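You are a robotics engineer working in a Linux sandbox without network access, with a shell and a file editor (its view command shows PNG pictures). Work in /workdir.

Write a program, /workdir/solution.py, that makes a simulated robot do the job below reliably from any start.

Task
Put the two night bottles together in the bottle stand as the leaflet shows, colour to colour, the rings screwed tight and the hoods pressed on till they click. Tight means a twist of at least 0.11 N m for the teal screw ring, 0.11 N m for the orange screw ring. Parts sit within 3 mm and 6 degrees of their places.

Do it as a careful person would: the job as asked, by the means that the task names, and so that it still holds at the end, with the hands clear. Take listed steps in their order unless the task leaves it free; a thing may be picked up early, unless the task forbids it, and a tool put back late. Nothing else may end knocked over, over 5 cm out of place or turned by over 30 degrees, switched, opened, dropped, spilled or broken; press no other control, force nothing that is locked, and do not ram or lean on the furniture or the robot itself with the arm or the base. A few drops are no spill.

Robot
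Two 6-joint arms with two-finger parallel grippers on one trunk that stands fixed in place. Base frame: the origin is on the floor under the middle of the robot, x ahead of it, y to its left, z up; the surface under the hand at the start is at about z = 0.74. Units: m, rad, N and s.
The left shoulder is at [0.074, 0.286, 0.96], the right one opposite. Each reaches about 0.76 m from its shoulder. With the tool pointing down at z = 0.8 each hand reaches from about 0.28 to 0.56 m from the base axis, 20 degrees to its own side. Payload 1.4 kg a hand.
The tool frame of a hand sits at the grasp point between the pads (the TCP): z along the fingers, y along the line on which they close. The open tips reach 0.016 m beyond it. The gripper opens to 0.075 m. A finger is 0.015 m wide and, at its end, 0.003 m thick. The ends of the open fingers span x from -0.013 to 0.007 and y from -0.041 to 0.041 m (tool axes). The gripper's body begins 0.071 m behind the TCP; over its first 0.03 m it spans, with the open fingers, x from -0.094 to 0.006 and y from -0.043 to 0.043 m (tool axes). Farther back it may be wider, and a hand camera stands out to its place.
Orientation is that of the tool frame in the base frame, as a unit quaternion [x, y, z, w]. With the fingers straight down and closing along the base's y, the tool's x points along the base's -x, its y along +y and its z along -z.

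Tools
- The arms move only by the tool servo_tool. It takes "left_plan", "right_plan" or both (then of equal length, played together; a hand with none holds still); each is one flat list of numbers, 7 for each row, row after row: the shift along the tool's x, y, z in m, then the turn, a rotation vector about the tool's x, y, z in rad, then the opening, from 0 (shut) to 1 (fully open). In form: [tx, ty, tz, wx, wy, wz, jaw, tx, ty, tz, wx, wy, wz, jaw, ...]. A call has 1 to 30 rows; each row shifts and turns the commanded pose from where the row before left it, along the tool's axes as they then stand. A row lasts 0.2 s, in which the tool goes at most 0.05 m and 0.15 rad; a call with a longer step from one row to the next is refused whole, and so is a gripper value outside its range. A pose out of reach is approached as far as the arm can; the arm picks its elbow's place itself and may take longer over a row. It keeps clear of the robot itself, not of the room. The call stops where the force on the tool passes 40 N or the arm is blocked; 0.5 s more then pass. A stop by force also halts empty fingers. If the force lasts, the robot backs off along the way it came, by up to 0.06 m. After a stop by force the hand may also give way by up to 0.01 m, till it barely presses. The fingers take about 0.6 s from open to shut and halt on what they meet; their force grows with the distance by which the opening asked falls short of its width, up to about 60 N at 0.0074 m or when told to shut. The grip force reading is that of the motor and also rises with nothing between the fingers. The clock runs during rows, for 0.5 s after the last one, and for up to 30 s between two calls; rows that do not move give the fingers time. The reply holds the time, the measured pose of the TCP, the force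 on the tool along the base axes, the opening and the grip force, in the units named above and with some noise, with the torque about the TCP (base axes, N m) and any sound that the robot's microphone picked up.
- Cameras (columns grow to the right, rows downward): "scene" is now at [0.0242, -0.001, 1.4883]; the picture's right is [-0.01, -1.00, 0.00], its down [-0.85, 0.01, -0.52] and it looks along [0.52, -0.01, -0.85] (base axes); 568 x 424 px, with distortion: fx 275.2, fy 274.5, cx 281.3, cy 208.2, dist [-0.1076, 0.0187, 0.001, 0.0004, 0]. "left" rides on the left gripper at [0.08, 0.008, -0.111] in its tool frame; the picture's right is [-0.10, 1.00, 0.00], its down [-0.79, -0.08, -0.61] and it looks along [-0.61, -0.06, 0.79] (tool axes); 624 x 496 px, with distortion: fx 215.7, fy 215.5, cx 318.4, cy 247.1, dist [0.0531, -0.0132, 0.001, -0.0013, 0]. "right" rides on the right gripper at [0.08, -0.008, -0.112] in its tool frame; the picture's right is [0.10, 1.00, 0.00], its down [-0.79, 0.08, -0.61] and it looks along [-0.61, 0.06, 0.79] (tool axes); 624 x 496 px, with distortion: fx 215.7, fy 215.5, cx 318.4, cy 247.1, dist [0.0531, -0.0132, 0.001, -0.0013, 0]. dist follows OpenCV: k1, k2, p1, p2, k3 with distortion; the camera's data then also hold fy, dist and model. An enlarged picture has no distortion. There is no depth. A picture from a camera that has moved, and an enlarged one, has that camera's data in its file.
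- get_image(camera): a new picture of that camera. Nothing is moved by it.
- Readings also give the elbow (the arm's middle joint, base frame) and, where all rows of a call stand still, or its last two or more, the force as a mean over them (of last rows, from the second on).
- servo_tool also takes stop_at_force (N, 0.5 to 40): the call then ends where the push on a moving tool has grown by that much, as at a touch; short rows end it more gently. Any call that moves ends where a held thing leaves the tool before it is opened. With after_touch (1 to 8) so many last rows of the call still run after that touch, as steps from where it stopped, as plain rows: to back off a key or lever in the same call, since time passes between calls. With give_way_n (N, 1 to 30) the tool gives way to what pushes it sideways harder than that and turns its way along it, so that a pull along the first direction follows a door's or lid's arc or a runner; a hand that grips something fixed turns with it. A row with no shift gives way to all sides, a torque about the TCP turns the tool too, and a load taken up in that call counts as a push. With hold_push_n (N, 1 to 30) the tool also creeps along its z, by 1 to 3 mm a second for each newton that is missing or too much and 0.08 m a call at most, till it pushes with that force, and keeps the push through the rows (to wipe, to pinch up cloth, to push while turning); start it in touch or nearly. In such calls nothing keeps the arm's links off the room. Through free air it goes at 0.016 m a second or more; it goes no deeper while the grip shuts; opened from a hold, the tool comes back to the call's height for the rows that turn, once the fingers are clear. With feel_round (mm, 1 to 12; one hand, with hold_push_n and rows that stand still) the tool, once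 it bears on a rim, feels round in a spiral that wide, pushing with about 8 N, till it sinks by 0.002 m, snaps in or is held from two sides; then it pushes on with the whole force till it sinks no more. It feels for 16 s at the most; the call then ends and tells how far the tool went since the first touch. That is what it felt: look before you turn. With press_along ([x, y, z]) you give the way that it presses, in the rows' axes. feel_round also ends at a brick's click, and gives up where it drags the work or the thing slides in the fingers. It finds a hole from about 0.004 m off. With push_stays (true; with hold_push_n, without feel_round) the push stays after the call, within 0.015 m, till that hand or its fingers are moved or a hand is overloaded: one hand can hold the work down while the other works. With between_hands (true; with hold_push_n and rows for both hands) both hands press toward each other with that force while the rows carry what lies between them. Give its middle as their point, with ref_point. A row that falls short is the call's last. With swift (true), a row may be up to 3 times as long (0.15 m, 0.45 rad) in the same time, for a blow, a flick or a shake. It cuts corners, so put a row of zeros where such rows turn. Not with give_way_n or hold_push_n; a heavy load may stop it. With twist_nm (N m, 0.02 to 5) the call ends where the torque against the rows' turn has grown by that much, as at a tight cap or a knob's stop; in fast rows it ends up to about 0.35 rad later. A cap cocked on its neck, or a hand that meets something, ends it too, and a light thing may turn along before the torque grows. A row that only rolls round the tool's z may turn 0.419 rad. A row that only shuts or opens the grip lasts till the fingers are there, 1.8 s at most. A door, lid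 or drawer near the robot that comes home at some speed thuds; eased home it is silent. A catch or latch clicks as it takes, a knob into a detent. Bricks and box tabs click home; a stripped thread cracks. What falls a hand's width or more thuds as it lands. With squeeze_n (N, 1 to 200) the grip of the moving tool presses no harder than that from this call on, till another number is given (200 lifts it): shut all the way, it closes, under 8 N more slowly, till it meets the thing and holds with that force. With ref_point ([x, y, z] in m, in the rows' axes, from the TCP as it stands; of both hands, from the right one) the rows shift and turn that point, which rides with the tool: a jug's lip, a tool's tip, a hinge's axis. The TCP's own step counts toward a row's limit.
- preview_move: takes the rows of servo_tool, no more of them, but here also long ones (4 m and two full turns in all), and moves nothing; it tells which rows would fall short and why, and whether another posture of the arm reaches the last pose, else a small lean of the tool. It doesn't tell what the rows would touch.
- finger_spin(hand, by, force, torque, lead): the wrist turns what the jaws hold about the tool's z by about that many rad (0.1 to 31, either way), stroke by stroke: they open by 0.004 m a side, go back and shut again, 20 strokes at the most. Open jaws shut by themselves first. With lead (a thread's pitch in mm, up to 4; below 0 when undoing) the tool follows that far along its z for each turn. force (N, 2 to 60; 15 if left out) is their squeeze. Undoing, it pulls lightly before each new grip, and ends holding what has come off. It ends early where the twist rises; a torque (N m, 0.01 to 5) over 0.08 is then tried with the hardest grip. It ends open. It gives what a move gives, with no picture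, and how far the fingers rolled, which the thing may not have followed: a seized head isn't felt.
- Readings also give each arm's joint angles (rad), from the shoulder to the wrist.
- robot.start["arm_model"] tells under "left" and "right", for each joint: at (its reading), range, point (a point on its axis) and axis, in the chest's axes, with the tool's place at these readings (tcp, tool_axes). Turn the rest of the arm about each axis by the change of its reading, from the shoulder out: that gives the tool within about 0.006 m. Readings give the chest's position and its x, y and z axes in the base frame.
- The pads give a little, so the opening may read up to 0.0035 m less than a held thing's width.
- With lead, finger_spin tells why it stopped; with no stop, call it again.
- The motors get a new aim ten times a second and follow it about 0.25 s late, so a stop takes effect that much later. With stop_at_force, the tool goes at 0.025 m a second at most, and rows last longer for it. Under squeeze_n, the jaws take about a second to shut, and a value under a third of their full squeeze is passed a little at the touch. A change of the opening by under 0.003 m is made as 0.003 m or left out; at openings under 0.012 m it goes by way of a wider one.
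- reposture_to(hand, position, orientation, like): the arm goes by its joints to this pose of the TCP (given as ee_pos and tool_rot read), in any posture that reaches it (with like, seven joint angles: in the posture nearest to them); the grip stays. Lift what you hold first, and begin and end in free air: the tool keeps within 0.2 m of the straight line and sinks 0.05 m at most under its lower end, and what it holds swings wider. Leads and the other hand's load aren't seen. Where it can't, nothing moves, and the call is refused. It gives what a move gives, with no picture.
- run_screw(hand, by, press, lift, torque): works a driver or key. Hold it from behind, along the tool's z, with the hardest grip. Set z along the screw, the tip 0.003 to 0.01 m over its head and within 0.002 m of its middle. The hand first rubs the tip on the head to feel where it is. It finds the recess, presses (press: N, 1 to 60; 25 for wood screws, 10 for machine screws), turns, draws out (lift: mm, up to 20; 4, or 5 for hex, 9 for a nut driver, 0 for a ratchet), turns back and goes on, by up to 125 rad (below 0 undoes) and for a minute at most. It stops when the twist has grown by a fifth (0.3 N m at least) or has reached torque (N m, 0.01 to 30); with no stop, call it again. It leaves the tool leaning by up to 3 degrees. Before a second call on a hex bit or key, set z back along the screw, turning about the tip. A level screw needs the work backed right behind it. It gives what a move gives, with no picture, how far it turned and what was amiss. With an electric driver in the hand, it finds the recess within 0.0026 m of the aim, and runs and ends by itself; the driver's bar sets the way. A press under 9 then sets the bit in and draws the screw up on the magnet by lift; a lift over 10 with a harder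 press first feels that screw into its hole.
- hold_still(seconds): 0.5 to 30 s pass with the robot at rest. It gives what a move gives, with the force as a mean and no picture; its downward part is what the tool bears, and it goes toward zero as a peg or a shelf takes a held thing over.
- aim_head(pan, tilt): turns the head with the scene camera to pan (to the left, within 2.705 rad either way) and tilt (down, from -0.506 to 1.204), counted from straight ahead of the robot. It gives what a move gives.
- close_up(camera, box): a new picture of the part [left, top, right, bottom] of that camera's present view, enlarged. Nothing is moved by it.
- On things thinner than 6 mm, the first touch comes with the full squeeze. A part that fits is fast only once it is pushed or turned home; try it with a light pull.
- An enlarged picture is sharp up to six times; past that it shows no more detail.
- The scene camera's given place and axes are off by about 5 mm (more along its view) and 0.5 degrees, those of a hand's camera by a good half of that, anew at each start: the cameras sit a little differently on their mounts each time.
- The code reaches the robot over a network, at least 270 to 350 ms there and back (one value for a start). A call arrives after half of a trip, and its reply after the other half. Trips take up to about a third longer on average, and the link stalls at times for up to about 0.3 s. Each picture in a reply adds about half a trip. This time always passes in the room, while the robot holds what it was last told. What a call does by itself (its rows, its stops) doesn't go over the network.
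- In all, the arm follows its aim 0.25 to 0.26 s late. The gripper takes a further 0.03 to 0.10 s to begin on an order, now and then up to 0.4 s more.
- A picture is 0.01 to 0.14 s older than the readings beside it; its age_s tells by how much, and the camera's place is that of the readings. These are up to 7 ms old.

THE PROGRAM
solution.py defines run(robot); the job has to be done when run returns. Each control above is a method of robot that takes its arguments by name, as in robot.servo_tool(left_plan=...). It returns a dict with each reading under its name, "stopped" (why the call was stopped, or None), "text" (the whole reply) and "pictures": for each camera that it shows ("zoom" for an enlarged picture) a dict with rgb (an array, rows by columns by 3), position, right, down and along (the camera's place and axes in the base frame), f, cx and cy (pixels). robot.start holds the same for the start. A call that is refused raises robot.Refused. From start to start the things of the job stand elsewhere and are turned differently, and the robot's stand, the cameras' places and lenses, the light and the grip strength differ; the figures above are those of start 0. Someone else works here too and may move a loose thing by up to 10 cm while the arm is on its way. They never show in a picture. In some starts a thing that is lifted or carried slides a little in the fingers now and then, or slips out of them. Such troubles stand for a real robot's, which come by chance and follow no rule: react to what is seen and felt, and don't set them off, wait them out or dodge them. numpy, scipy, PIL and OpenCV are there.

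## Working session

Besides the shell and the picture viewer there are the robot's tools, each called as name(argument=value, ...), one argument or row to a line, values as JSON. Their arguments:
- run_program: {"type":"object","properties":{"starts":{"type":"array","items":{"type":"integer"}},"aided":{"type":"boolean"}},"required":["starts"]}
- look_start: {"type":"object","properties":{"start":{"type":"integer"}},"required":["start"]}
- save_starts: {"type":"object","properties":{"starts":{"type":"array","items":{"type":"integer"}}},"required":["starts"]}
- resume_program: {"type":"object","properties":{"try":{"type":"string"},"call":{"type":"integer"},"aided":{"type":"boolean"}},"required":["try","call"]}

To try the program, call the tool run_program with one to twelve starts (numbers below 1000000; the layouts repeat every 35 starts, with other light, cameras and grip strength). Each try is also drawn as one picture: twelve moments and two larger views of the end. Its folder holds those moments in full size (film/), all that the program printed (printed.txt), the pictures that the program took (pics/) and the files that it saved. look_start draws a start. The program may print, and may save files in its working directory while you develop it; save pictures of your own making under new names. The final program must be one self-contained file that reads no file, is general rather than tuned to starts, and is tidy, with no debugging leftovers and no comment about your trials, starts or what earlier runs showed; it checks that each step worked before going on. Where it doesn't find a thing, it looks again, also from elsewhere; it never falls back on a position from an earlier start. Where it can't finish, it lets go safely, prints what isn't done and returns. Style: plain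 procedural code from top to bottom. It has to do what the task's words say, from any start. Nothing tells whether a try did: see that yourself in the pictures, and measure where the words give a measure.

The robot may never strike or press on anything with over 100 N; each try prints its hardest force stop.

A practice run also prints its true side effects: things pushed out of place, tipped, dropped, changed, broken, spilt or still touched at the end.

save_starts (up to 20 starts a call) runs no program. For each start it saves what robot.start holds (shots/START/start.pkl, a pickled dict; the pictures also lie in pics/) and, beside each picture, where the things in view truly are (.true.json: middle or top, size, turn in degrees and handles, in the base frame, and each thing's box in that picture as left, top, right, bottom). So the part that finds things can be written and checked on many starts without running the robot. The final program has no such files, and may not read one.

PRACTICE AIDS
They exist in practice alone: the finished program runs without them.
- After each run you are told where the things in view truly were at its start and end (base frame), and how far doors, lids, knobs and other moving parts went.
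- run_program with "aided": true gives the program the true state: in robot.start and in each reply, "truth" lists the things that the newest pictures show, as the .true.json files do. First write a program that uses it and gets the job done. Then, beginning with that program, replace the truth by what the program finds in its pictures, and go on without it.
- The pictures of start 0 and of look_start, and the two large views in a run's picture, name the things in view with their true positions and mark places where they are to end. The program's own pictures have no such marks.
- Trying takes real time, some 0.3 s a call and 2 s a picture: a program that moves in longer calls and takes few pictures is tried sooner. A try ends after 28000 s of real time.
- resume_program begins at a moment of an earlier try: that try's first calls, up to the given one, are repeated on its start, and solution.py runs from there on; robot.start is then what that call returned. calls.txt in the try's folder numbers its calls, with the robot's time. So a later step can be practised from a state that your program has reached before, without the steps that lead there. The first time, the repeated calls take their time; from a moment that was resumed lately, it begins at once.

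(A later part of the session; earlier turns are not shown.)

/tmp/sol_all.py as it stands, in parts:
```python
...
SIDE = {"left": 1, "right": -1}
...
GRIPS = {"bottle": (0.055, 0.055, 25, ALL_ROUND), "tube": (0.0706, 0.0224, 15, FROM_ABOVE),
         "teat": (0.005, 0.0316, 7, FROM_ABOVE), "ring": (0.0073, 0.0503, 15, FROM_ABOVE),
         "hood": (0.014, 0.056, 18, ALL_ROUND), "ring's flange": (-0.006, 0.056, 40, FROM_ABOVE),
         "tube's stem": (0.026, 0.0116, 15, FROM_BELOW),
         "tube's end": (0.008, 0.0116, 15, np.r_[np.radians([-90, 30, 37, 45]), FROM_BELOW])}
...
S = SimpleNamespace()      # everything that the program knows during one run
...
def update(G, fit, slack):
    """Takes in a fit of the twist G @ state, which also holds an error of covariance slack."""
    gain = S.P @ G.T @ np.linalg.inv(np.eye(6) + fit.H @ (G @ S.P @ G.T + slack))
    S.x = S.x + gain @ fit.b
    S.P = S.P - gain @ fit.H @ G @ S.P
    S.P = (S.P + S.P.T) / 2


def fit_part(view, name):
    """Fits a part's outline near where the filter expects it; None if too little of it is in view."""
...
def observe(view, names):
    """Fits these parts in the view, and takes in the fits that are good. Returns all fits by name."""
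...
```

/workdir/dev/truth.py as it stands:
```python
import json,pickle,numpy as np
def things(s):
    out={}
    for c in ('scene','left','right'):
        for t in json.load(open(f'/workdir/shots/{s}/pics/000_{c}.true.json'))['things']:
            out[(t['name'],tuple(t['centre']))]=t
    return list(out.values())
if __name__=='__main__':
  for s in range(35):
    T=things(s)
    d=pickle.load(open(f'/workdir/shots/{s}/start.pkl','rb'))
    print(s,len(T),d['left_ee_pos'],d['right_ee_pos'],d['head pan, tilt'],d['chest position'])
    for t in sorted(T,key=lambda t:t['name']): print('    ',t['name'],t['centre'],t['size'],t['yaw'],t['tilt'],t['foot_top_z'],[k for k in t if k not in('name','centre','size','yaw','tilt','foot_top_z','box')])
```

```bash
cd /workdir && cat dev/plan1.py dev/plan2.py dev/st1.py dev/mkstates.py; nproc; free -g
```

```text
from load import *
WS=pickle.load(open('/workdir/dev/worlds.pkl','rb'));d=pickle.load(open(f'/workdir/shots/0/start.pkl','rb'))
def setup(s):
    W,L=WS[s];start_filter(d);S.leaflet=L if s else None
    for n,(p,R) in W.items(): put_part(n,None,p,[.001]*5,R)
    for p in S.parts.values(): p.seated=False
    for k in('tube','teat'):
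        a,b=(f'{c} {k}' for c in COLOURS)
        if a in W and b in W and (W[a][0][1]-W[b][0][1])*(W['teal socket'][0][1]-W['orange socket'][0][1])<0:
            put_part(a,None,W[b][0],[.001]*5,W[b][1]);put_part(b,None,W[a][0],[.001]*5,W[a][1])
def desc(n):
    try: pl,st=plan_pick(n)
    except Setback: return 'NONE'
    return '%s%d/%.1f%s%s'%(pl.hand[0],round(np.degrees(GRIPS[pl.grip][3][pl.index[0]])),pl.cost,'n' if pl.opening<jaw_widths(pl.grip)[0] else '','[%s]'%pl.grip if st else '')
if __name__=='__main__':
  for s in map(int,sys.argv[1:]) if sys.argv[1:] else range(35):
    setup(s);t0=time.time();o=[]
    for k,(base,h,depth,_) in SEATS.items():
        for c in COLOURS:
            n=f'{c} {k}';b=f'{c} {base}'
            if not S.parts[n].known: continue
            o.append(f'{c[0]}{k[:2]}:'+desc(n))
            put_part(n,b,UP*h,[.001]*5);S.parts[n].seated=True
    print(s,'%.0fs'%(time.time()-t0),' '.join(o))
from plan1 import *
def upto(s,target):
    setup(s)
    for k,(base,h,depth,_) in SEATS.items():
        for c in COLOURS:
            n=f'{c} {k}'
            if k==target.split()[1]: return
            put_part(n,f'{c} {base}',UP*h,[.001]*5);S.parts[n].seated=True
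def show(n,top=4):
    k=S.parts[n].kind;start=frame(n)[:2]
    print(n,'at',np.round(start[0],3),'axis',np.round(start[1][:,2],2),'leaflet',S.leaflet and S.leaflet[0])
    print('   near:',[(m,np.round(middle_of(m)[:2],3).tolist()) for m in S.parts if m!=n and located(m) and S.parts[m].parent is None and np.linalg.norm((middle_of(m)-middle_of(n))[:2])<.13])
    for g in (k,*SPARE_GRIPS.get(k,())):
        rows=[]
        for hand in SIDE:
            p,R=grip_table(g);p,R=start[0]+p@start[1].T,start[1]@R;way=way_in(R)
            m=np.min([reach_margin(hand,p+sh,R) for sh in(-.004*UP,way*.04,UP*.045)],0)
            pts=gripper_points(jaw_widths(g)[1]);need=np.interp(pts[:,2],[-.06,.01],[.007,.002])
            for i,j in np.argwhere((m>0.03)&(way[...,2]>.5)&(R[...,2,2]<.1)):
                c=placed(pts,p[i,j]+way[i,j]*np.array([0,.012,.03,.055])[:,None],R[i,j]);fd=free_distance(c,[n])-need;t=c[0,:,2]-TABLE-need
                rows.append((min(fd.min(),t.min()),'%s lean %d az %d slant %d m %.2f table %.1f %s obst %.1f %s'%(hand,round(np.degrees(GRIPS[g][3][i])),j*10,np.degrees(np.arccos(-R[i,j,2,2])),m[i,j],t.min()*1000,np.round(pts[t.argmin()]*1000),fd.min()*1000,np.round(pts[fd.min(0).argmin()]*1000))))
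        for r in sorted(rows)[::-1][:top]: print('   ',g,r[1])
if __name__=='__main__':
  for s,n in ((10,'teal teat'),(7,'teal tube'),(26,'orange tube'),(11,'teal tube'),(19,'orange tube')):
    upto(s,n);print('--',s);show(n)
from plan2 import *
def restore(run,n):
    S.__dict__.update(pickle.load(open(f'/workdir/runs/{run}/state_{n}.pkl','rb')))
if __name__=='__main__':
    restore(sys.argv[1],sys.argv[2])
    for n in S.parts: print(n,S.parts[n].parent,S.parts[n].known,np.round(frame(n)[0],3) if located(n) else '',np.round(frame(n)[1][:,2],2) if located(n) else '')
    show(sys.argv[3])
"""world models for all 35 layouts, for offline planner tests"""
from load import *
from truth import things
SV={5:40,7:42,9:44,11:46,16:51,19:54,22:57,26:61,28:63,34:69,12:47,3:38}
out={}
for s in range(35):
    if s in SV:
        d=pickle.load(open(f'/workdir/runs/018_start{SV[s]}/survey.pkl','rb'))
        start_filter(d['start']);note_reply(d['reply']);V=[take_in('scene',p) for p in d['pics']]
        T=d['truth'];S.leaflet=find_leaflet(V[0]);search(V[1:3])
        for v in V[3:]: observe(v,list(S.parts))
        off=np.mean([c-frame(n)[0] for n,c in truth_parts(T).items() if n.split()[1] in('socket',)],0)*[1,1,0]
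        W={n:(frame(n)[0]+off,frame(n)[1]) for n in S.parts if S.parts[n].known};L=(S.leaflet[0]+off,S.leaflet[1])
    else:
        d=pickle.load(open(f'/workdir/shots/{s}/start.pkl','rb'));start_filter(d);v=take_in('scene',d['pictures']['scene'])
        S.leaflet=find_leaflet(v)
        for n,c in truth_parts(things(s)).items(): put_part(n,None,c,[.0005]*5)
        observe(v,list(S.parts));S.leaflet=find_leaflet(aim(v));search([v])
        W={n:frame(n)[:2] for n in S.parts if S.parts[n].known};L=S.leaflet
    out[s]=(W,L)
    if len(W)<14: print(s,'missing',[n for n in S.parts if n not in W])
pickle.dump(out,open('/workdir/dev/worlds.pkl','wb'))
2
               total        used        free      shared  buff/cache   available
Mem:               3           0           3           0           0           3
Swap:              0           0           0
```

```bash
cd /workdir/dev && sed -i "s/for s,n in ((10,'teal teat'),(7,'teal tube')/for s,n in ((7,'teal tube')/" plan2.py && python3 plan2.py 2>&1 | cut -c1-200; ls ../runs | grep 018
```

```text
-- 7
teal tube at [0.67  0.17  0.743] axis [-0.91 -0.05  0.41] leaflet [0.699  0.0831 0.74  ]
   near: [('teal sleeve', [0.583, 0.142]), ('orange tube', [0.6, 0.056]), ('orange sleeve', [0.6, 0.206])]
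    tube right lean 58 az 130 slant 47 m 0.08 table 14.7 [ 6. 18. 16.] obst -4.2 [ -2.  16. -28.]
    tube right lean 50 az 130 slant 47 m 0.19 table 15.2 [-5. 18. 16.] obst -4.2 [ -2.  16. -28.]
    tube right lean 58 az 120 slant 56 m 0.31 table 13.5 [ 6. 18. 16.] obst -4.7 [-12. -16. -28.]
    tube right lean 43 az 140 slant 41 m 0.05 table 15.9 [-5. 18. 16.] obst -4.7 [ -2.  16. -28.]
    tube's stem right lean 55 az 70 slant 94 m 0.08 table -81.7 [ 111.   26. -116.] obst -7.0 [-33.  38. -66.]
    tube's end left lean 45 az 250 slant 56 m 0.04 table -6.9 [  6. -13.  16.] obst -7.0 [-13.  10. -66.]
    tube's end left lean 37 az 250 slant 56 m 0.11 table -7.1 [ -5. -13.  16.] obst -7.0 [-13.  10. -66.]
    tube's end left lean 30 az 250 slant 57 m 0.16 table -9.2 [-94. -44. -57.] obst -7.0 [  7.  10. -66.]
    tube's end left lean 30 az 70 slant 80 m 0.44 table -56.6 [ 111.   26. -116.] obst -7.0 [-33.  38. -66.]
-- 26
orange tube at [0.599 0.062 0.743] axis [-0.15  0.96  0.24] leaflet [ 0.7367 -0.0097  0.74  ]
   near: [('teal socket', [0.51, 0.156]), ('teal sleeve', [0.642, 0.111]), ('orange socket', [0.51, 0.044]), ('orange sleeve', [0.636, 0.178])]
    tube left lean 43 az 100 slant 33 m 0.22 table 9.0 [-94. -41. -45.] obst -3.3 [  6.  44. -57.]
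    tube left lean 50 az 100 slant 26 m 0.21 table 11.4 [ -5. -18.  16.] obst -3.8 [ -8. -44. -57.]
    tube left lean 58 az 100 slant 18 m 0.18 table 11.2 [ -5. -18.  16.] obst -4.4 [-13. -41. -45.]
    tube left lean -30 az 280 slant 46 m 0.36 table 10.6 [ 6. 18. 16.] obst -4.4 [-13.  41. -45.]
    tube's stem right lean 85 az 50 slant 48 m 0.21 table -5.0 [ 6. 13. 16.] obst -7.0 [-94.  10. -66.]
    tube's stem right lean 85 az 40 slant 58 m 0.39 table -5.8 [ 6. 13. 16.] obst -7.0 [-94.  10. -66.]
    tube's stem right lean 115 az 70 slant 47 m 0.39 table -3.3 [ 6. 13. 16.] obst -7.0 [-33.  38. -66.]
    tube's stem right lean 115 az 60 slant 53 m 0.74 table -4.7 [ 6. 13. 16.] obst -7.0 [-33.  10. -66.]
    tube's end right lean 115 az 80 slant 42 m 0.03 table -5.9 [ 6. 13. 16.] obst -7.0 [-33.  38. -66.]
    tube's end left lean 70 az 90 slant 10 m 0.05 table -3.0 [-5. 13. 16.] obst -7.0 [-94.  44. -72.]
    tube's end left lean 70 az 80 slant 18 m 0.09 table -4.9 [-5. 13. 16.] obst -7.0 [-94.  38. -66.]
    tube's end left lean 70 az 70 slant 27 m 0.14 table -6.5 [-5. 13. 16.] obst -7.0 [-94.  24. -66.]
-- 11
teal tube at [0.651 0.027 0.742] axis [-0.91  0.15  0.39] leaflet [0.6964 0.0268 0.74  ]
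   near: [('teal sleeve', [0.573, 0.008]), ('orange tube', [0.626, 0.134]), ('orange sleeve', [0.576, 0.073])]
    tube right lean 36 az 100 slant 59 m 0.54 table 12.2 [-5. 18. 16.] obst 2.8 [  7. -16. -28.]
    tube right lean 43 az 110 slant 52 m 0.38 table 12.8 [-5. 18. 16.] obst -2.0 [ 6. 16. 16.]
    tube right lean 36 az 110 slant 53 m 0.40 table 12.4 [-5. 18. 16.] obst -2.0 [ 6. 16. 16.]
    tube right lean 43 az 100 slant 59 m 0.51 table 12.3 [ 6. 18. 16.] obst -2.2 [  7. -16. -28.]
    tube's stem right lean 70 az 100 slant 64 m 0.36 table -1.7 [ 6. 13. 16.] obst -6.3 [-37. -15. -57.]
    tube's stem right lean 55 az 110 slant 52 m 0.28 table -0.5 [ 6. 13. 16.] obst -6.5 [-33. -10. -66.]
    tube's stem right lean 70 az 110 slant 55 m 0.17 table -1.2 [ 6. 13. 16.] obst -6.8 [-37. -15. -57.]
    tube's stem right lean 55 az 120 slant 44 m 0.14 table 0.3 [-5. 13. 16.] obst -6.8 [-23.   0. -57.]
    tube's end right lean 55 az 120 slant 44 m 0.12 table -6.8 [-5. 13. 16.] obst -7.0 [-33.  10. -66.]
    tube's end right lean 45 az 130 slant 38 m 0.05 table -6.6 [-5. 13. 16.] obst -7.0 [-33.  10. -66.]
    tube's end right lean 45 az 120 slant 45 m 0.18 table -7.2 [-5. 13. 16.] obst -7.0 [-33.  10. -66.]
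    tube's end right lean 45 az 110 slant 52 m 0.32 table -7.4 [-5. 13. 16.] obst -7.0 [-33.  10. -66.]
-- 19
orange tube at [0.632 0.066 0.744] axis [ 0.27 -0.93  0.24] leaflet [0.677 0.221 0.74 ]
   near: [('teal sleeve', [0.568, 0.068]), ('orange sleeve', [0.578, 0.134])]
    tube right lean 68 az 320 slant 34 m 0.08 table 4.3 [ -5. -18.  16.] obst 12.9 [-5. 18. 16.]
    tube right lean 78 az 320 slant 34 m 0.15 table 3.5 [  6. -18.  16.] obst 12.8 [-5. 18. 16.]
    tube right lean 58 az 330 slant 44 m 0.27 table 2.8 [ -5. -18.  16.] obst 16.0 [-5. 18. 16.]
    tube right lean 68 az 330 slant 43 m 0.45 table 2.8 [ -5. -18.  16.] obst 15.6 [-5. 18. 16.]
    tube's stem right lean 70 az 320 slant 34 m 0.06 table -1.9 [ -5. -13.  16.] obst 21.0 [-5. 13. 16.]
    tube's stem right lean 85 az 320 slant 35 m 0.08 table -2.2 [  6. -13.  16.] obst 12.3 [  48.  -12. -105.]
    tube's stem right lean 70 az 330 slant 43 m 0.43 table -2.9 [ -5. -13.  16.] obst 22.8 [  7. -21. -20.]
    tube's stem left lean 100 az 310 slant 34 m 0.17 table -1.2 [  6. -13.  16.] obst -3.1 [  80.    0. -105.]
    tube's end right lean 70 az 320 slant 34 m 0.03 table -6.2 [ -5. -13.  16.] obst 12.0 [  7. -21. -20.]
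    tube's end left lean 115 az 300 slant 41 m 0.44 table -4.2 [  6. -13.  16.] obst -6.8 [-23. -44. -57.]
    tube's end left lean 115 az 310 slant 46 m 0.82 table -6.0 [  6. -13.  16.] obst -7.0 [-13. -38. -66.]
    tube's end left lean 100 az 310 slant 34 m 0.32 table -5.5 [  6. -13.  16.] obst -7.0 [  7. -38. -66.]
018_start38
018_start40
018_start42
018_start44
018_start46
018_start47
018_start51
018_start54
018_start57
018_start61
018_start63
018_start69
```

```bash
cd /workdir && for d in runs/02*; do echo $d $(ls $d | grep -c '^cal_'); done; ls dev/CAL; du -sh runs; df -h /workdir | tail -1; grep -h "look.*teat\|sits.*teat" runs/024_start*/log.txt | cut -c1-220
```

```text
runs/020_start23 0
runs/020_start6 0
runs/021_start23 0
runs/021_start6 0
runs/022_start1 0
runs/022_start2 0
runs/022_start23 0
runs/022_start6 0
runs/023_start6 0
runs/024_start1 77
runs/024_start2 62
runs/024_start3 19
runs/024_start4 68
runs/025_start41 0
runs/025_start6 0
runs/026_start2 0
1.9G	runs
/dev/vda        252G  3.6G   78G   5% /
#225  look teal teat ttea:0.68/1 x  [0.0, -0.0] true [351, -191, 759] t0 est-true [4.4, 3.3, 0.0]
#228  look teal teat ttea:0.66/1 x  [0.0, -0.0] true [351, -191, 759] t0 est-true [4.1, 3.2, 0.0]
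#240  look teal teat tsoc:0.89/5 tbot:0.79/1 ttea:0.31/1 x [11.3, 0.1, 21.3] [0.2, -7.0] true [316, 82, 897] t1 est-true [-1.0, -4.1, -2.8]
#241  look teal teat tsoc:0.91/2 tbot:0.78/0 ttea:0.31/0 x [10.9, 0.1, 21.8] [0.2, -8.3] true [316, 82, 897] t1 est-true [-1.1, -4.1, -3.7]
#257  look teal teat tsoc:0.87/4 tbot:0.84/2 ttub:0.42/1! ttea:0.48/1 x [5.6, 0.1, 18.4] [0.2, -7.6] true [314, 76, 899] t8 est-true [6.5, 2.1, 1.7]
#260  look teal teat tsoc:0.86/2 tbot:0.78/2 ttub:0.59/1 ttea:0.61/4 x [5.2, 0.1, 17.9] [0.2, -4.4] true [312, 87, 892] t7 est-true [4.8, 2.5, 0.2]
#268  look teal teat tsoc:0.87/0 tbot:0.73/3 ttub:0.68/4 ttea:0.54/3 x [5.6, 0.1, 17.4] [0.2, -7.7] true [314, 87, 873] t3 est-true [6.8, 2.0, 1.0]
#272  sits True teal teat tsoc:0.88/2 tbot:0.75/1 ttub:0.57/1 ttea:0.58/0 x [-1.2, -0.9, 101.3] [0.8, 0.6] true [315, 87, 873] t0 est-true [3.7, 2.6, -0.7]
#283  look orange teat otea:0.63/0 x  [0.0, -0.0] true [613, 296, 759] t0 est-true [1.2, 1.1, 0.1]
#286  look orange teat otea:0.58/0 x  [0.0, -0.0] true [613, 296, 759] t0 est-true [1.2, 0.9, 0.1]
#305  look orange teat obot:0.61/0 otub:0.63/1 otea:0.47/0 | osoc:0.85/3 obot:0.67/2 otub:0.69/5 otea:0.76/16 x [7.1, -0.5, 19.7] [0.3, -1.1] true [421, 43, 900] t0 est-true [1.9, 4.3, -1.4]
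#308  look orange teat obot:0.81/5 otub:0.63/6 otea:0.62/2 | osoc:0.87/1 obot:0.70/3 otub:0.65/2 otea:0.81/3 x [6.0, -0.5, 19.3] [0.3, 0.2] true [420, 43, 897] t1 est-true [2.1, 3.9, -0.5]
#317  look orange teat obot:0.73/1 otub:0.83/14 otea:0.50/4 | osoc:0.90/4 obot:0.67/12 otub:0.34/2! otea:0.44/5 x [7.4, -0.5, 19.2] [0.2, 2.9] true [423, 42, 875] t5 est-true [0.9, 3.6, -4.7]
#321  sits True orange teat obot:0.77/0 otub:0.72/2 otea:0.61/1 | osoc:0.91/2 obot:0.65/4 otub:0.69/1 otea:0.70/1 x [-0.2, 0.2, 100.7] [-0.1, 0.0] true [420, 43, 873] t0 est-true [2.1, 3.6, -0.8]
#243  look teal teat ttea:0.67/0 x  [0.0, -0.0] true [424, -68, 759] t0 est-true [1.5, 2.7, -0.0]
#246  look teal teat ttea:0.65/2 x  [0.0, -0.0] true [424, -68, 759] t0 est-true [0.7, 2.1, -0.0]
#259  look teal teat tbot:0.68/4 ttub:0.62/2 ttea:0.65/0 | tsoc:0.89/2 tbot:0.72/2 ttub:0.71/5 ttea:0.84/2 x [6.9, -0.1, 22.0] [-0.0, 0.9] true [511, 157, 897] t1 est-true [0.1, 2.2, -0.8]
#261  look teal teat tbot:0.69/2 ttub:0.63/1 ttea:0.68/0 | tsoc:0.90/2 tbot:0.69/3 ttub:0.69/1 ttea:0.82/2 x [6.8, -0.1, 21.8] [-0.1, 0.7] true [511, 157, 897] t1 est-true [-0.0, 2.3, -0.6]
#271  look teal teat tbot:0.66/0 ttub:0.52/3 ttea:0.69/0 | tsoc:0.92/9 tbot:0.64/5 ttub:0.85/2 ttea:0.80/7 x [7.2, -0.1, 21.3] [-0.1, 1.2] true [513, 154, 875] t1 est-true [-0.7, 3.1, -0.5]
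#275  sits True teal teat tbot:0.65/1 ttub:0.68/1 ttea:0.60/0 | tsoc:0.91/3 tbot:0.66/3 ttub:0.79/4 ttea:0.75/0 x [1.4, -0.7, 101.3] [0.2, -0.3] true [513, 154, 873] t0 est-true [-0.6, 3.1, -0.3]
#285  look orange teat otea:0.61/1 x  [0.0, -0.0] true [538, 479, 759] t0 est-true [-1.3, 2.8, 0.0]
#288  look orange teat otea:0.61/0 x  [0.0, 0.0] true [538, 479, 759] t0 est-true [-1.6, 3.4, 0.0]
#302  look orange teat obot:0.62/4 otub:0.65/3 otea:0.62/1 | osoc:0.89/3 obot:0.62/0 otub:0.69/3 otea:0.83/3 x [5.9, 0.0, 21.2] [-0.2, 0.5] true [505, 43, 897] t0 est-true [1.4, 3.7, -1.0]
#304  look orange teat obot:0.61/3 otub:0.46/2 otea:0.62/0 | osoc:0.92/2 obot:0.59/0 otub:0.70/1 otea:0.85/0 x [5.6, 0.0, 21.0] [-0.2, 0.0] true [505, 43, 897] t0 est-true [1.4, 3.7, -0.9]
#319  look orange teat obot:0.62/0 otub:0.90/3 otea:0.59/4 | osoc:0.93/10 obot:0.62/4 otub:0.77/2 otea:0.68/2 x [6.2, -0.0, 21.1] [-0.2, -4.2] true [509, 44, 874] t1 est-true [-0.7, 3.5, -1.8]
#323  sits True orange teat osoc:0.88/1 obot:0.68/5 otub:0.69/2 otea:0.58/0 | osoc:0.92/2 obot:0.63/1 otub:0.93/0 otea:0.75/0 x [-0.3, 0.8, 101.3] [-0.4, 0.2] true [509, 44, 873] t0 est-true [0.3, 2.7, -0.3]
#215  look teal teat ttea:0.61/0 x  [0.0, -0.0] true [667, 432, 759] t0 est-true [-4.9, 9.4, -0.1]
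#218  look teal teat ttea:0.66/0 x  [0.0, -0.0] true [667, 432, 759] t0 est-true [-5.1, 9.9, -0.1]
#232  look teal teat tbot:0.56/1 ttub:0.71/4 ttea:0.65/1 | tsoc:0.95/7 tbot:0.62/6 ttub:0.74/4 ttea:0.84/0 x [14.2, 0.1, 22.6] [0.1, 1.1] true [393, 103, 889] t2 est-true [-1.7, 9.9, 0.4]
#234  look teal teat tbot:0.60/0 ttub:0.66/2 ttea:0.64/0 | tsoc:0.96/4 tbot:0.66/6 ttub:0.78/1 ttea:0.84/0 x [14.1, 0.1, 22.7] [0.1, 1.1] true [393, 103, 889] t2 est-true [-1.7, 9.9, 0.4]
#247  look teal teat tbot:0.71/1 ttub:0.75/1 ttea:0.32/7 | tsoc:0.93/6 tbot:0.62/19 ttub:0.49/2 ttea:0.47/6 x [15.8, 0.1, 22.4] [0.1, -0.7] true [399, 98, 876] t9 est-true [-4.4, 10.9, -3.5]
#251  sits True teal teat tbot:0.71/0 ttub:0.66/1 ttea:0.57/1 | tsoc:0.95/3 tbot:0.63/4 ttub:0.66/2 ttea:0.73/0 x [-0.2, 0.1, 101.0] [-0.0, -0.1] true [395, 100, 873] t0 est-true [-1.7, 9.8, -0.3]
#262  look orange teat otea:0.63/0 x  [0.0, -0.0] true [652, 13, 759] t0 est-true [-0.2, 11.3, -0.2]
#265  look orange teat otea:0.74/0 x  [0.0, -0.0] true [652, 13, 759] t0 est-true [-0.2, 11.0, -0.2]
#285  look orange teat otub:0.61/2 otea:0.66/1 | osoc:0.96/2 obot:0.66/3 otub:0.68/7 otea:0.82/0 x [6.9, -0.0, 21.5] [-0.0, 0.8] true [497, 147, 902] t0 est-true [-1.6, 9.8, 0.0]
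#288  look orange teat otub:0.67/1 otea:0.65/0 | osoc:0.95/2 obot:0.68/4 otub:0.64/2 otea:0.78/0 x [6.6, 0.0, 21.7] [0.0, 0.6] true [496, 148, 895] t0 est-true [-2.1, 9.5, 0.0]
#298  look orange teat obot:0.77/0 otub:0.88/7 otea:0.64/0 | osoc:0.95/4 obot:0.65/5 otub:0.90/0 otea:0.71/1 x [6.4, 0.0, 21.8] [0.0, 0.2] true [496, 149, 875] t1 est-true [-2.2, 9.7, -0.2]
#302  sits True orange teat obot:0.69/0 otub:0.80/1 otea:0.61/0 | osoc:0.96/2 obot:0.67/3 otub:0.97/0 otea:0.74/0 x [0.9, 0.3, 101.0] [0.2, -0.0] true [496, 149, 873] t0 est-true [-2.0, 9.9, 0.0]ls: cannot access 'dev/CAL': No such file or directory
```

```bash
cd /workdir && cat > dev/refit1.py <<'EOF'
from load import *
import load
def freedoms(name, shift, swing):
    part, foot = S.parts[name], S.x[S.block[name]][:3]
    if part.parent in SIDE:
        return np.array([[shift, 0, 0, 0, 0], [0, 0, shift, 0, 0], np.r_[np.cross([0, 1, 0], foot - [0, 0, 0.01]), 0, 1] * swing])
    a, b = part.R[:, :2].T * GRIPS[part.kind][0]
    return np.vstack([np.eye(3, 5) * shift, np.r_[b, 1, 0] * swing, np.r_[-a, 0, 1] * swing])
def refit(name, views, shift, swing, mode):
    block, moves, before, trials = S.block[name], freedoms(name, shift, swing), (S.x, S.P), []
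    starts=[(1,0,0)] if mode==0 else [(0.2, 0, 0), (1, 0, 0.03)] + [(0.6, sign * move, 0.06) for move in moves for sign in (2, -2)]
    for spread, offset, handicap in starts:
        S.x, S.P = before[0].copy(), before[1].copy()
        S.x[block] += offset
        S.P[block, block] += spread ** 2 * moves.T @ moves
        for view in views[::-1]: observe(view, [name])
        fits = [fit for fit in (fit_part(view, name) for view in views) if fit]
        trials.append((np.mean([f.quality-0.01*f.surprise for f in fits] or [0]) - handicap, S.x, S.P))
    i=int(np.argmax([t[0] for t in trials]))
    q,S.x,S.P=trials[i]
    return q,i
def loadcal(f):
    n,st,V,T=pickle.load(open(f,'rb'));S.__dict__.update(st);views=[]
    for v in V:
        v=SimpleNamespace(**v);rgb=v.rgb=v.rgb.astype(np.float32)
        red, green, blue = np.moveaxis(rgb / np.float32(0.8 * np.median(rgb[::4, ::4]) + 40), -1, 0)
        o = np.dstack([(red + green + blue) * 0.23, (red - green) * 1.3, (red + green) / 2 - blue])
        v.gx=cv2.Sobel(o, cv2.CV_32F, 1, 0, scale=0.125);v.gy=cv2.Sobel(o, cv2.CV_32F, 0, 1, scale=0.125);views.append(v)
    return n,views,T
if __name__=='__main__':
  rng=np.random.default_rng(0);res={}
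  for f in sorted(glob.glob('/workdir/runs/024_start[124]/cal_*.pkl')):
    n,views,T=loadcal(f)
    if S.parts[n].parent not in SIDE: continue
    x0,P0=S.x.copy(),S.P.copy();b=S.block[n];k=S.parts[n].kind
    for case,(sh,sw) in enumerate(((0,0),(.003,.08),(.006,.2))):
        d=rng.normal(size=3);d/=np.linalg.norm(d)/1.4;d=d@freedoms(n,sh,sw)
        for mode in(0,1):
            S.x,S.P=x0.copy(),P0.copy();S.x[b]+=d;t0=time.time()
            q,i=refit(n,views,.003,.08,mode)
            e=S.x[b]-x0[b];res.setdefault((k,case,mode),[]).append((np.linalg.norm(e[:3])*1000,np.degrees(abs(e[4])),q,i,time.time()-t0))
  for k,v in sorted(res.items()):
    v=np.array(v);print(k,len(v),'med %.1f mm %.1f deg'%tuple(np.median(v[:,:2],0)),'bad',int(((v[:,0]>2)|(v[:,1]>4)).sum()),'q %.2f min %.2f'%(np.median(v[:,2]),v[:,2].min()),'picks',np.bincount(v[:,3].astype(int)),'t %.2f'%v[:,4].mean())
EOF
cd dev && time python3 refit1.py
```

```text
('bottle', 0, 0) 18 med 0.2 mm 0.1 deg bad 0 q 0.64 min 0.60 picks [18] t 0.14
('bottle', 0, 1) 18 med 0.2 mm 0.1 deg bad 0 q 0.64 min 0.61 picks [17  0  0  0  0  0  1] t 1.03
('bottle', 1, 0) 18 med 0.4 mm 0.2 deg bad 5 q 0.63 min 0.51 picks [18] t 0.13
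('bottle', 1, 1) 18 med 0.5 mm 0.4 deg bad 2 q 0.60 min 0.48 picks [ 3 11  0  0  1  1  2] t 1.02
('bottle', 2, 0) 18 med 1.2 mm 1.6 deg bad 8 q 0.59 min 0.21 picks [18] t 0.14
('bottle', 2, 1) 18 med 0.7 mm 0.5 deg bad 3 q 0.59 min 0.29 picks [0 9 0 0 1 2 2 4] t 1.05
('hood', 0, 0) 12 med 0.2 mm 0.1 deg bad 0 q 0.66 min 0.58 picks [12] t 0.14
('hood', 0, 1) 12 med 0.2 mm 0.1 deg bad 0 q 0.66 min 0.58 picks [11  0  1] t 1.11
('hood', 1, 0) 12 med 0.4 mm 0.3 deg bad 1 q 0.66 min 0.31 picks [12] t 0.14
('hood', 1, 1) 12 med 0.4 mm 0.4 deg bad 0 q 0.63 min 0.57 picks [4 7 0 1] t 1.11
('hood', 2, 0) 12 med 0.5 mm 0.5 deg bad 3 q 0.63 min 0.36 picks [12] t 0.14
('hood', 2, 1) 12 med 0.4 mm 0.2 deg bad 2 q 0.60 min 0.35 picks [1 9 0 0 0 0 2] t 1.11
('ring', 0, 0) 18 med 0.1 mm 0.1 deg bad 0 q 0.78 min 0.72 picks [18] t 0.16
('ring', 0, 1) 18 med 0.1 mm 0.0 deg bad 0 q 0.78 min 0.72 picks [18] t 1.23
('ring', 1, 0) 18 med 0.1 mm 0.1 deg bad 0 q 0.78 min 0.72 picks [18] t 0.16
('ring', 1, 1) 18 med 0.1 mm 0.1 deg bad 0 q 0.75 min 0.69 picks [ 3 15] t 1.24
('ring', 2, 0) 18 med 0.3 mm 0.2 deg bad 7 q 0.75 min 0.22 picks [18] t 0.16
('ring', 2, 1) 18 med 0.1 mm 0.1 deg bad 1 q 0.74 min 0.37 picks [ 0 11  0  0  0  0  3  4] t 1.24
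('teat', 0, 0) 20 med 0.2 mm 0.5 deg bad 5 q 0.71 min 0.45 picks [20] t 0.11
('teat', 0, 1) 20 med 0.2 mm 0.2 deg bad 6 q 0.71 min 0.46 picks [14  4  1  0  0  0  1] t 0.83
('teat', 1, 0) 20 med 0.7 mm 2.2 deg bad 8 q 0.62 min 0.29 picks [20] t 0.11
('teat', 1, 1) 20 med 0.7 mm 1.4 deg bad 8 q 0.64 min 0.47 picks [ 1 11  0  4  0  0  3  1] t 0.83
('teat', 2, 0) 20 med 1.2 mm 4.7 deg bad 11 q 0.55 min 0.33 picks [20] t 0.11
('teat', 2, 1) 20 med 0.3 mm 0.6 deg bad 7 q 0.66 min 0.30 picks [ 0 12  0  1  1  0  2  4] t 0.84
('tube', 0, 0) 20 med 0.6 mm 0.4 deg bad 6 q 0.67 min 0.47 picks [20] t 0.12
('tube', 0, 1) 20 med 0.5 mm 0.2 deg bad 4 q 0.70 min 0.50 picks [15  1  1  2  0  1] t 0.95
('tube', 1, 0) 20 med 0.6 mm 0.5 deg bad 5 q 0.67 min 0.51 picks [20] t 0.13
('tube', 1, 1) 20 med 1.0 mm 0.6 deg bad 6 q 0.67 min 0.48 picks [ 5 11  1  1  0  1  1] t 0.96
('tube', 2, 0) 20 med 9.7 mm 7.8 deg bad 13 q 0.42 min 0.22 picks [20] t 0.13
('tube', 2, 1) 20 med 0.7 mm 0.5 deg bad 8 q 0.57 min 0.32 picks [0 8 0 1 1 0 5 5] t 0.97
real	5m8.484s
user	9m2.815s
sys	0m1.369s
```

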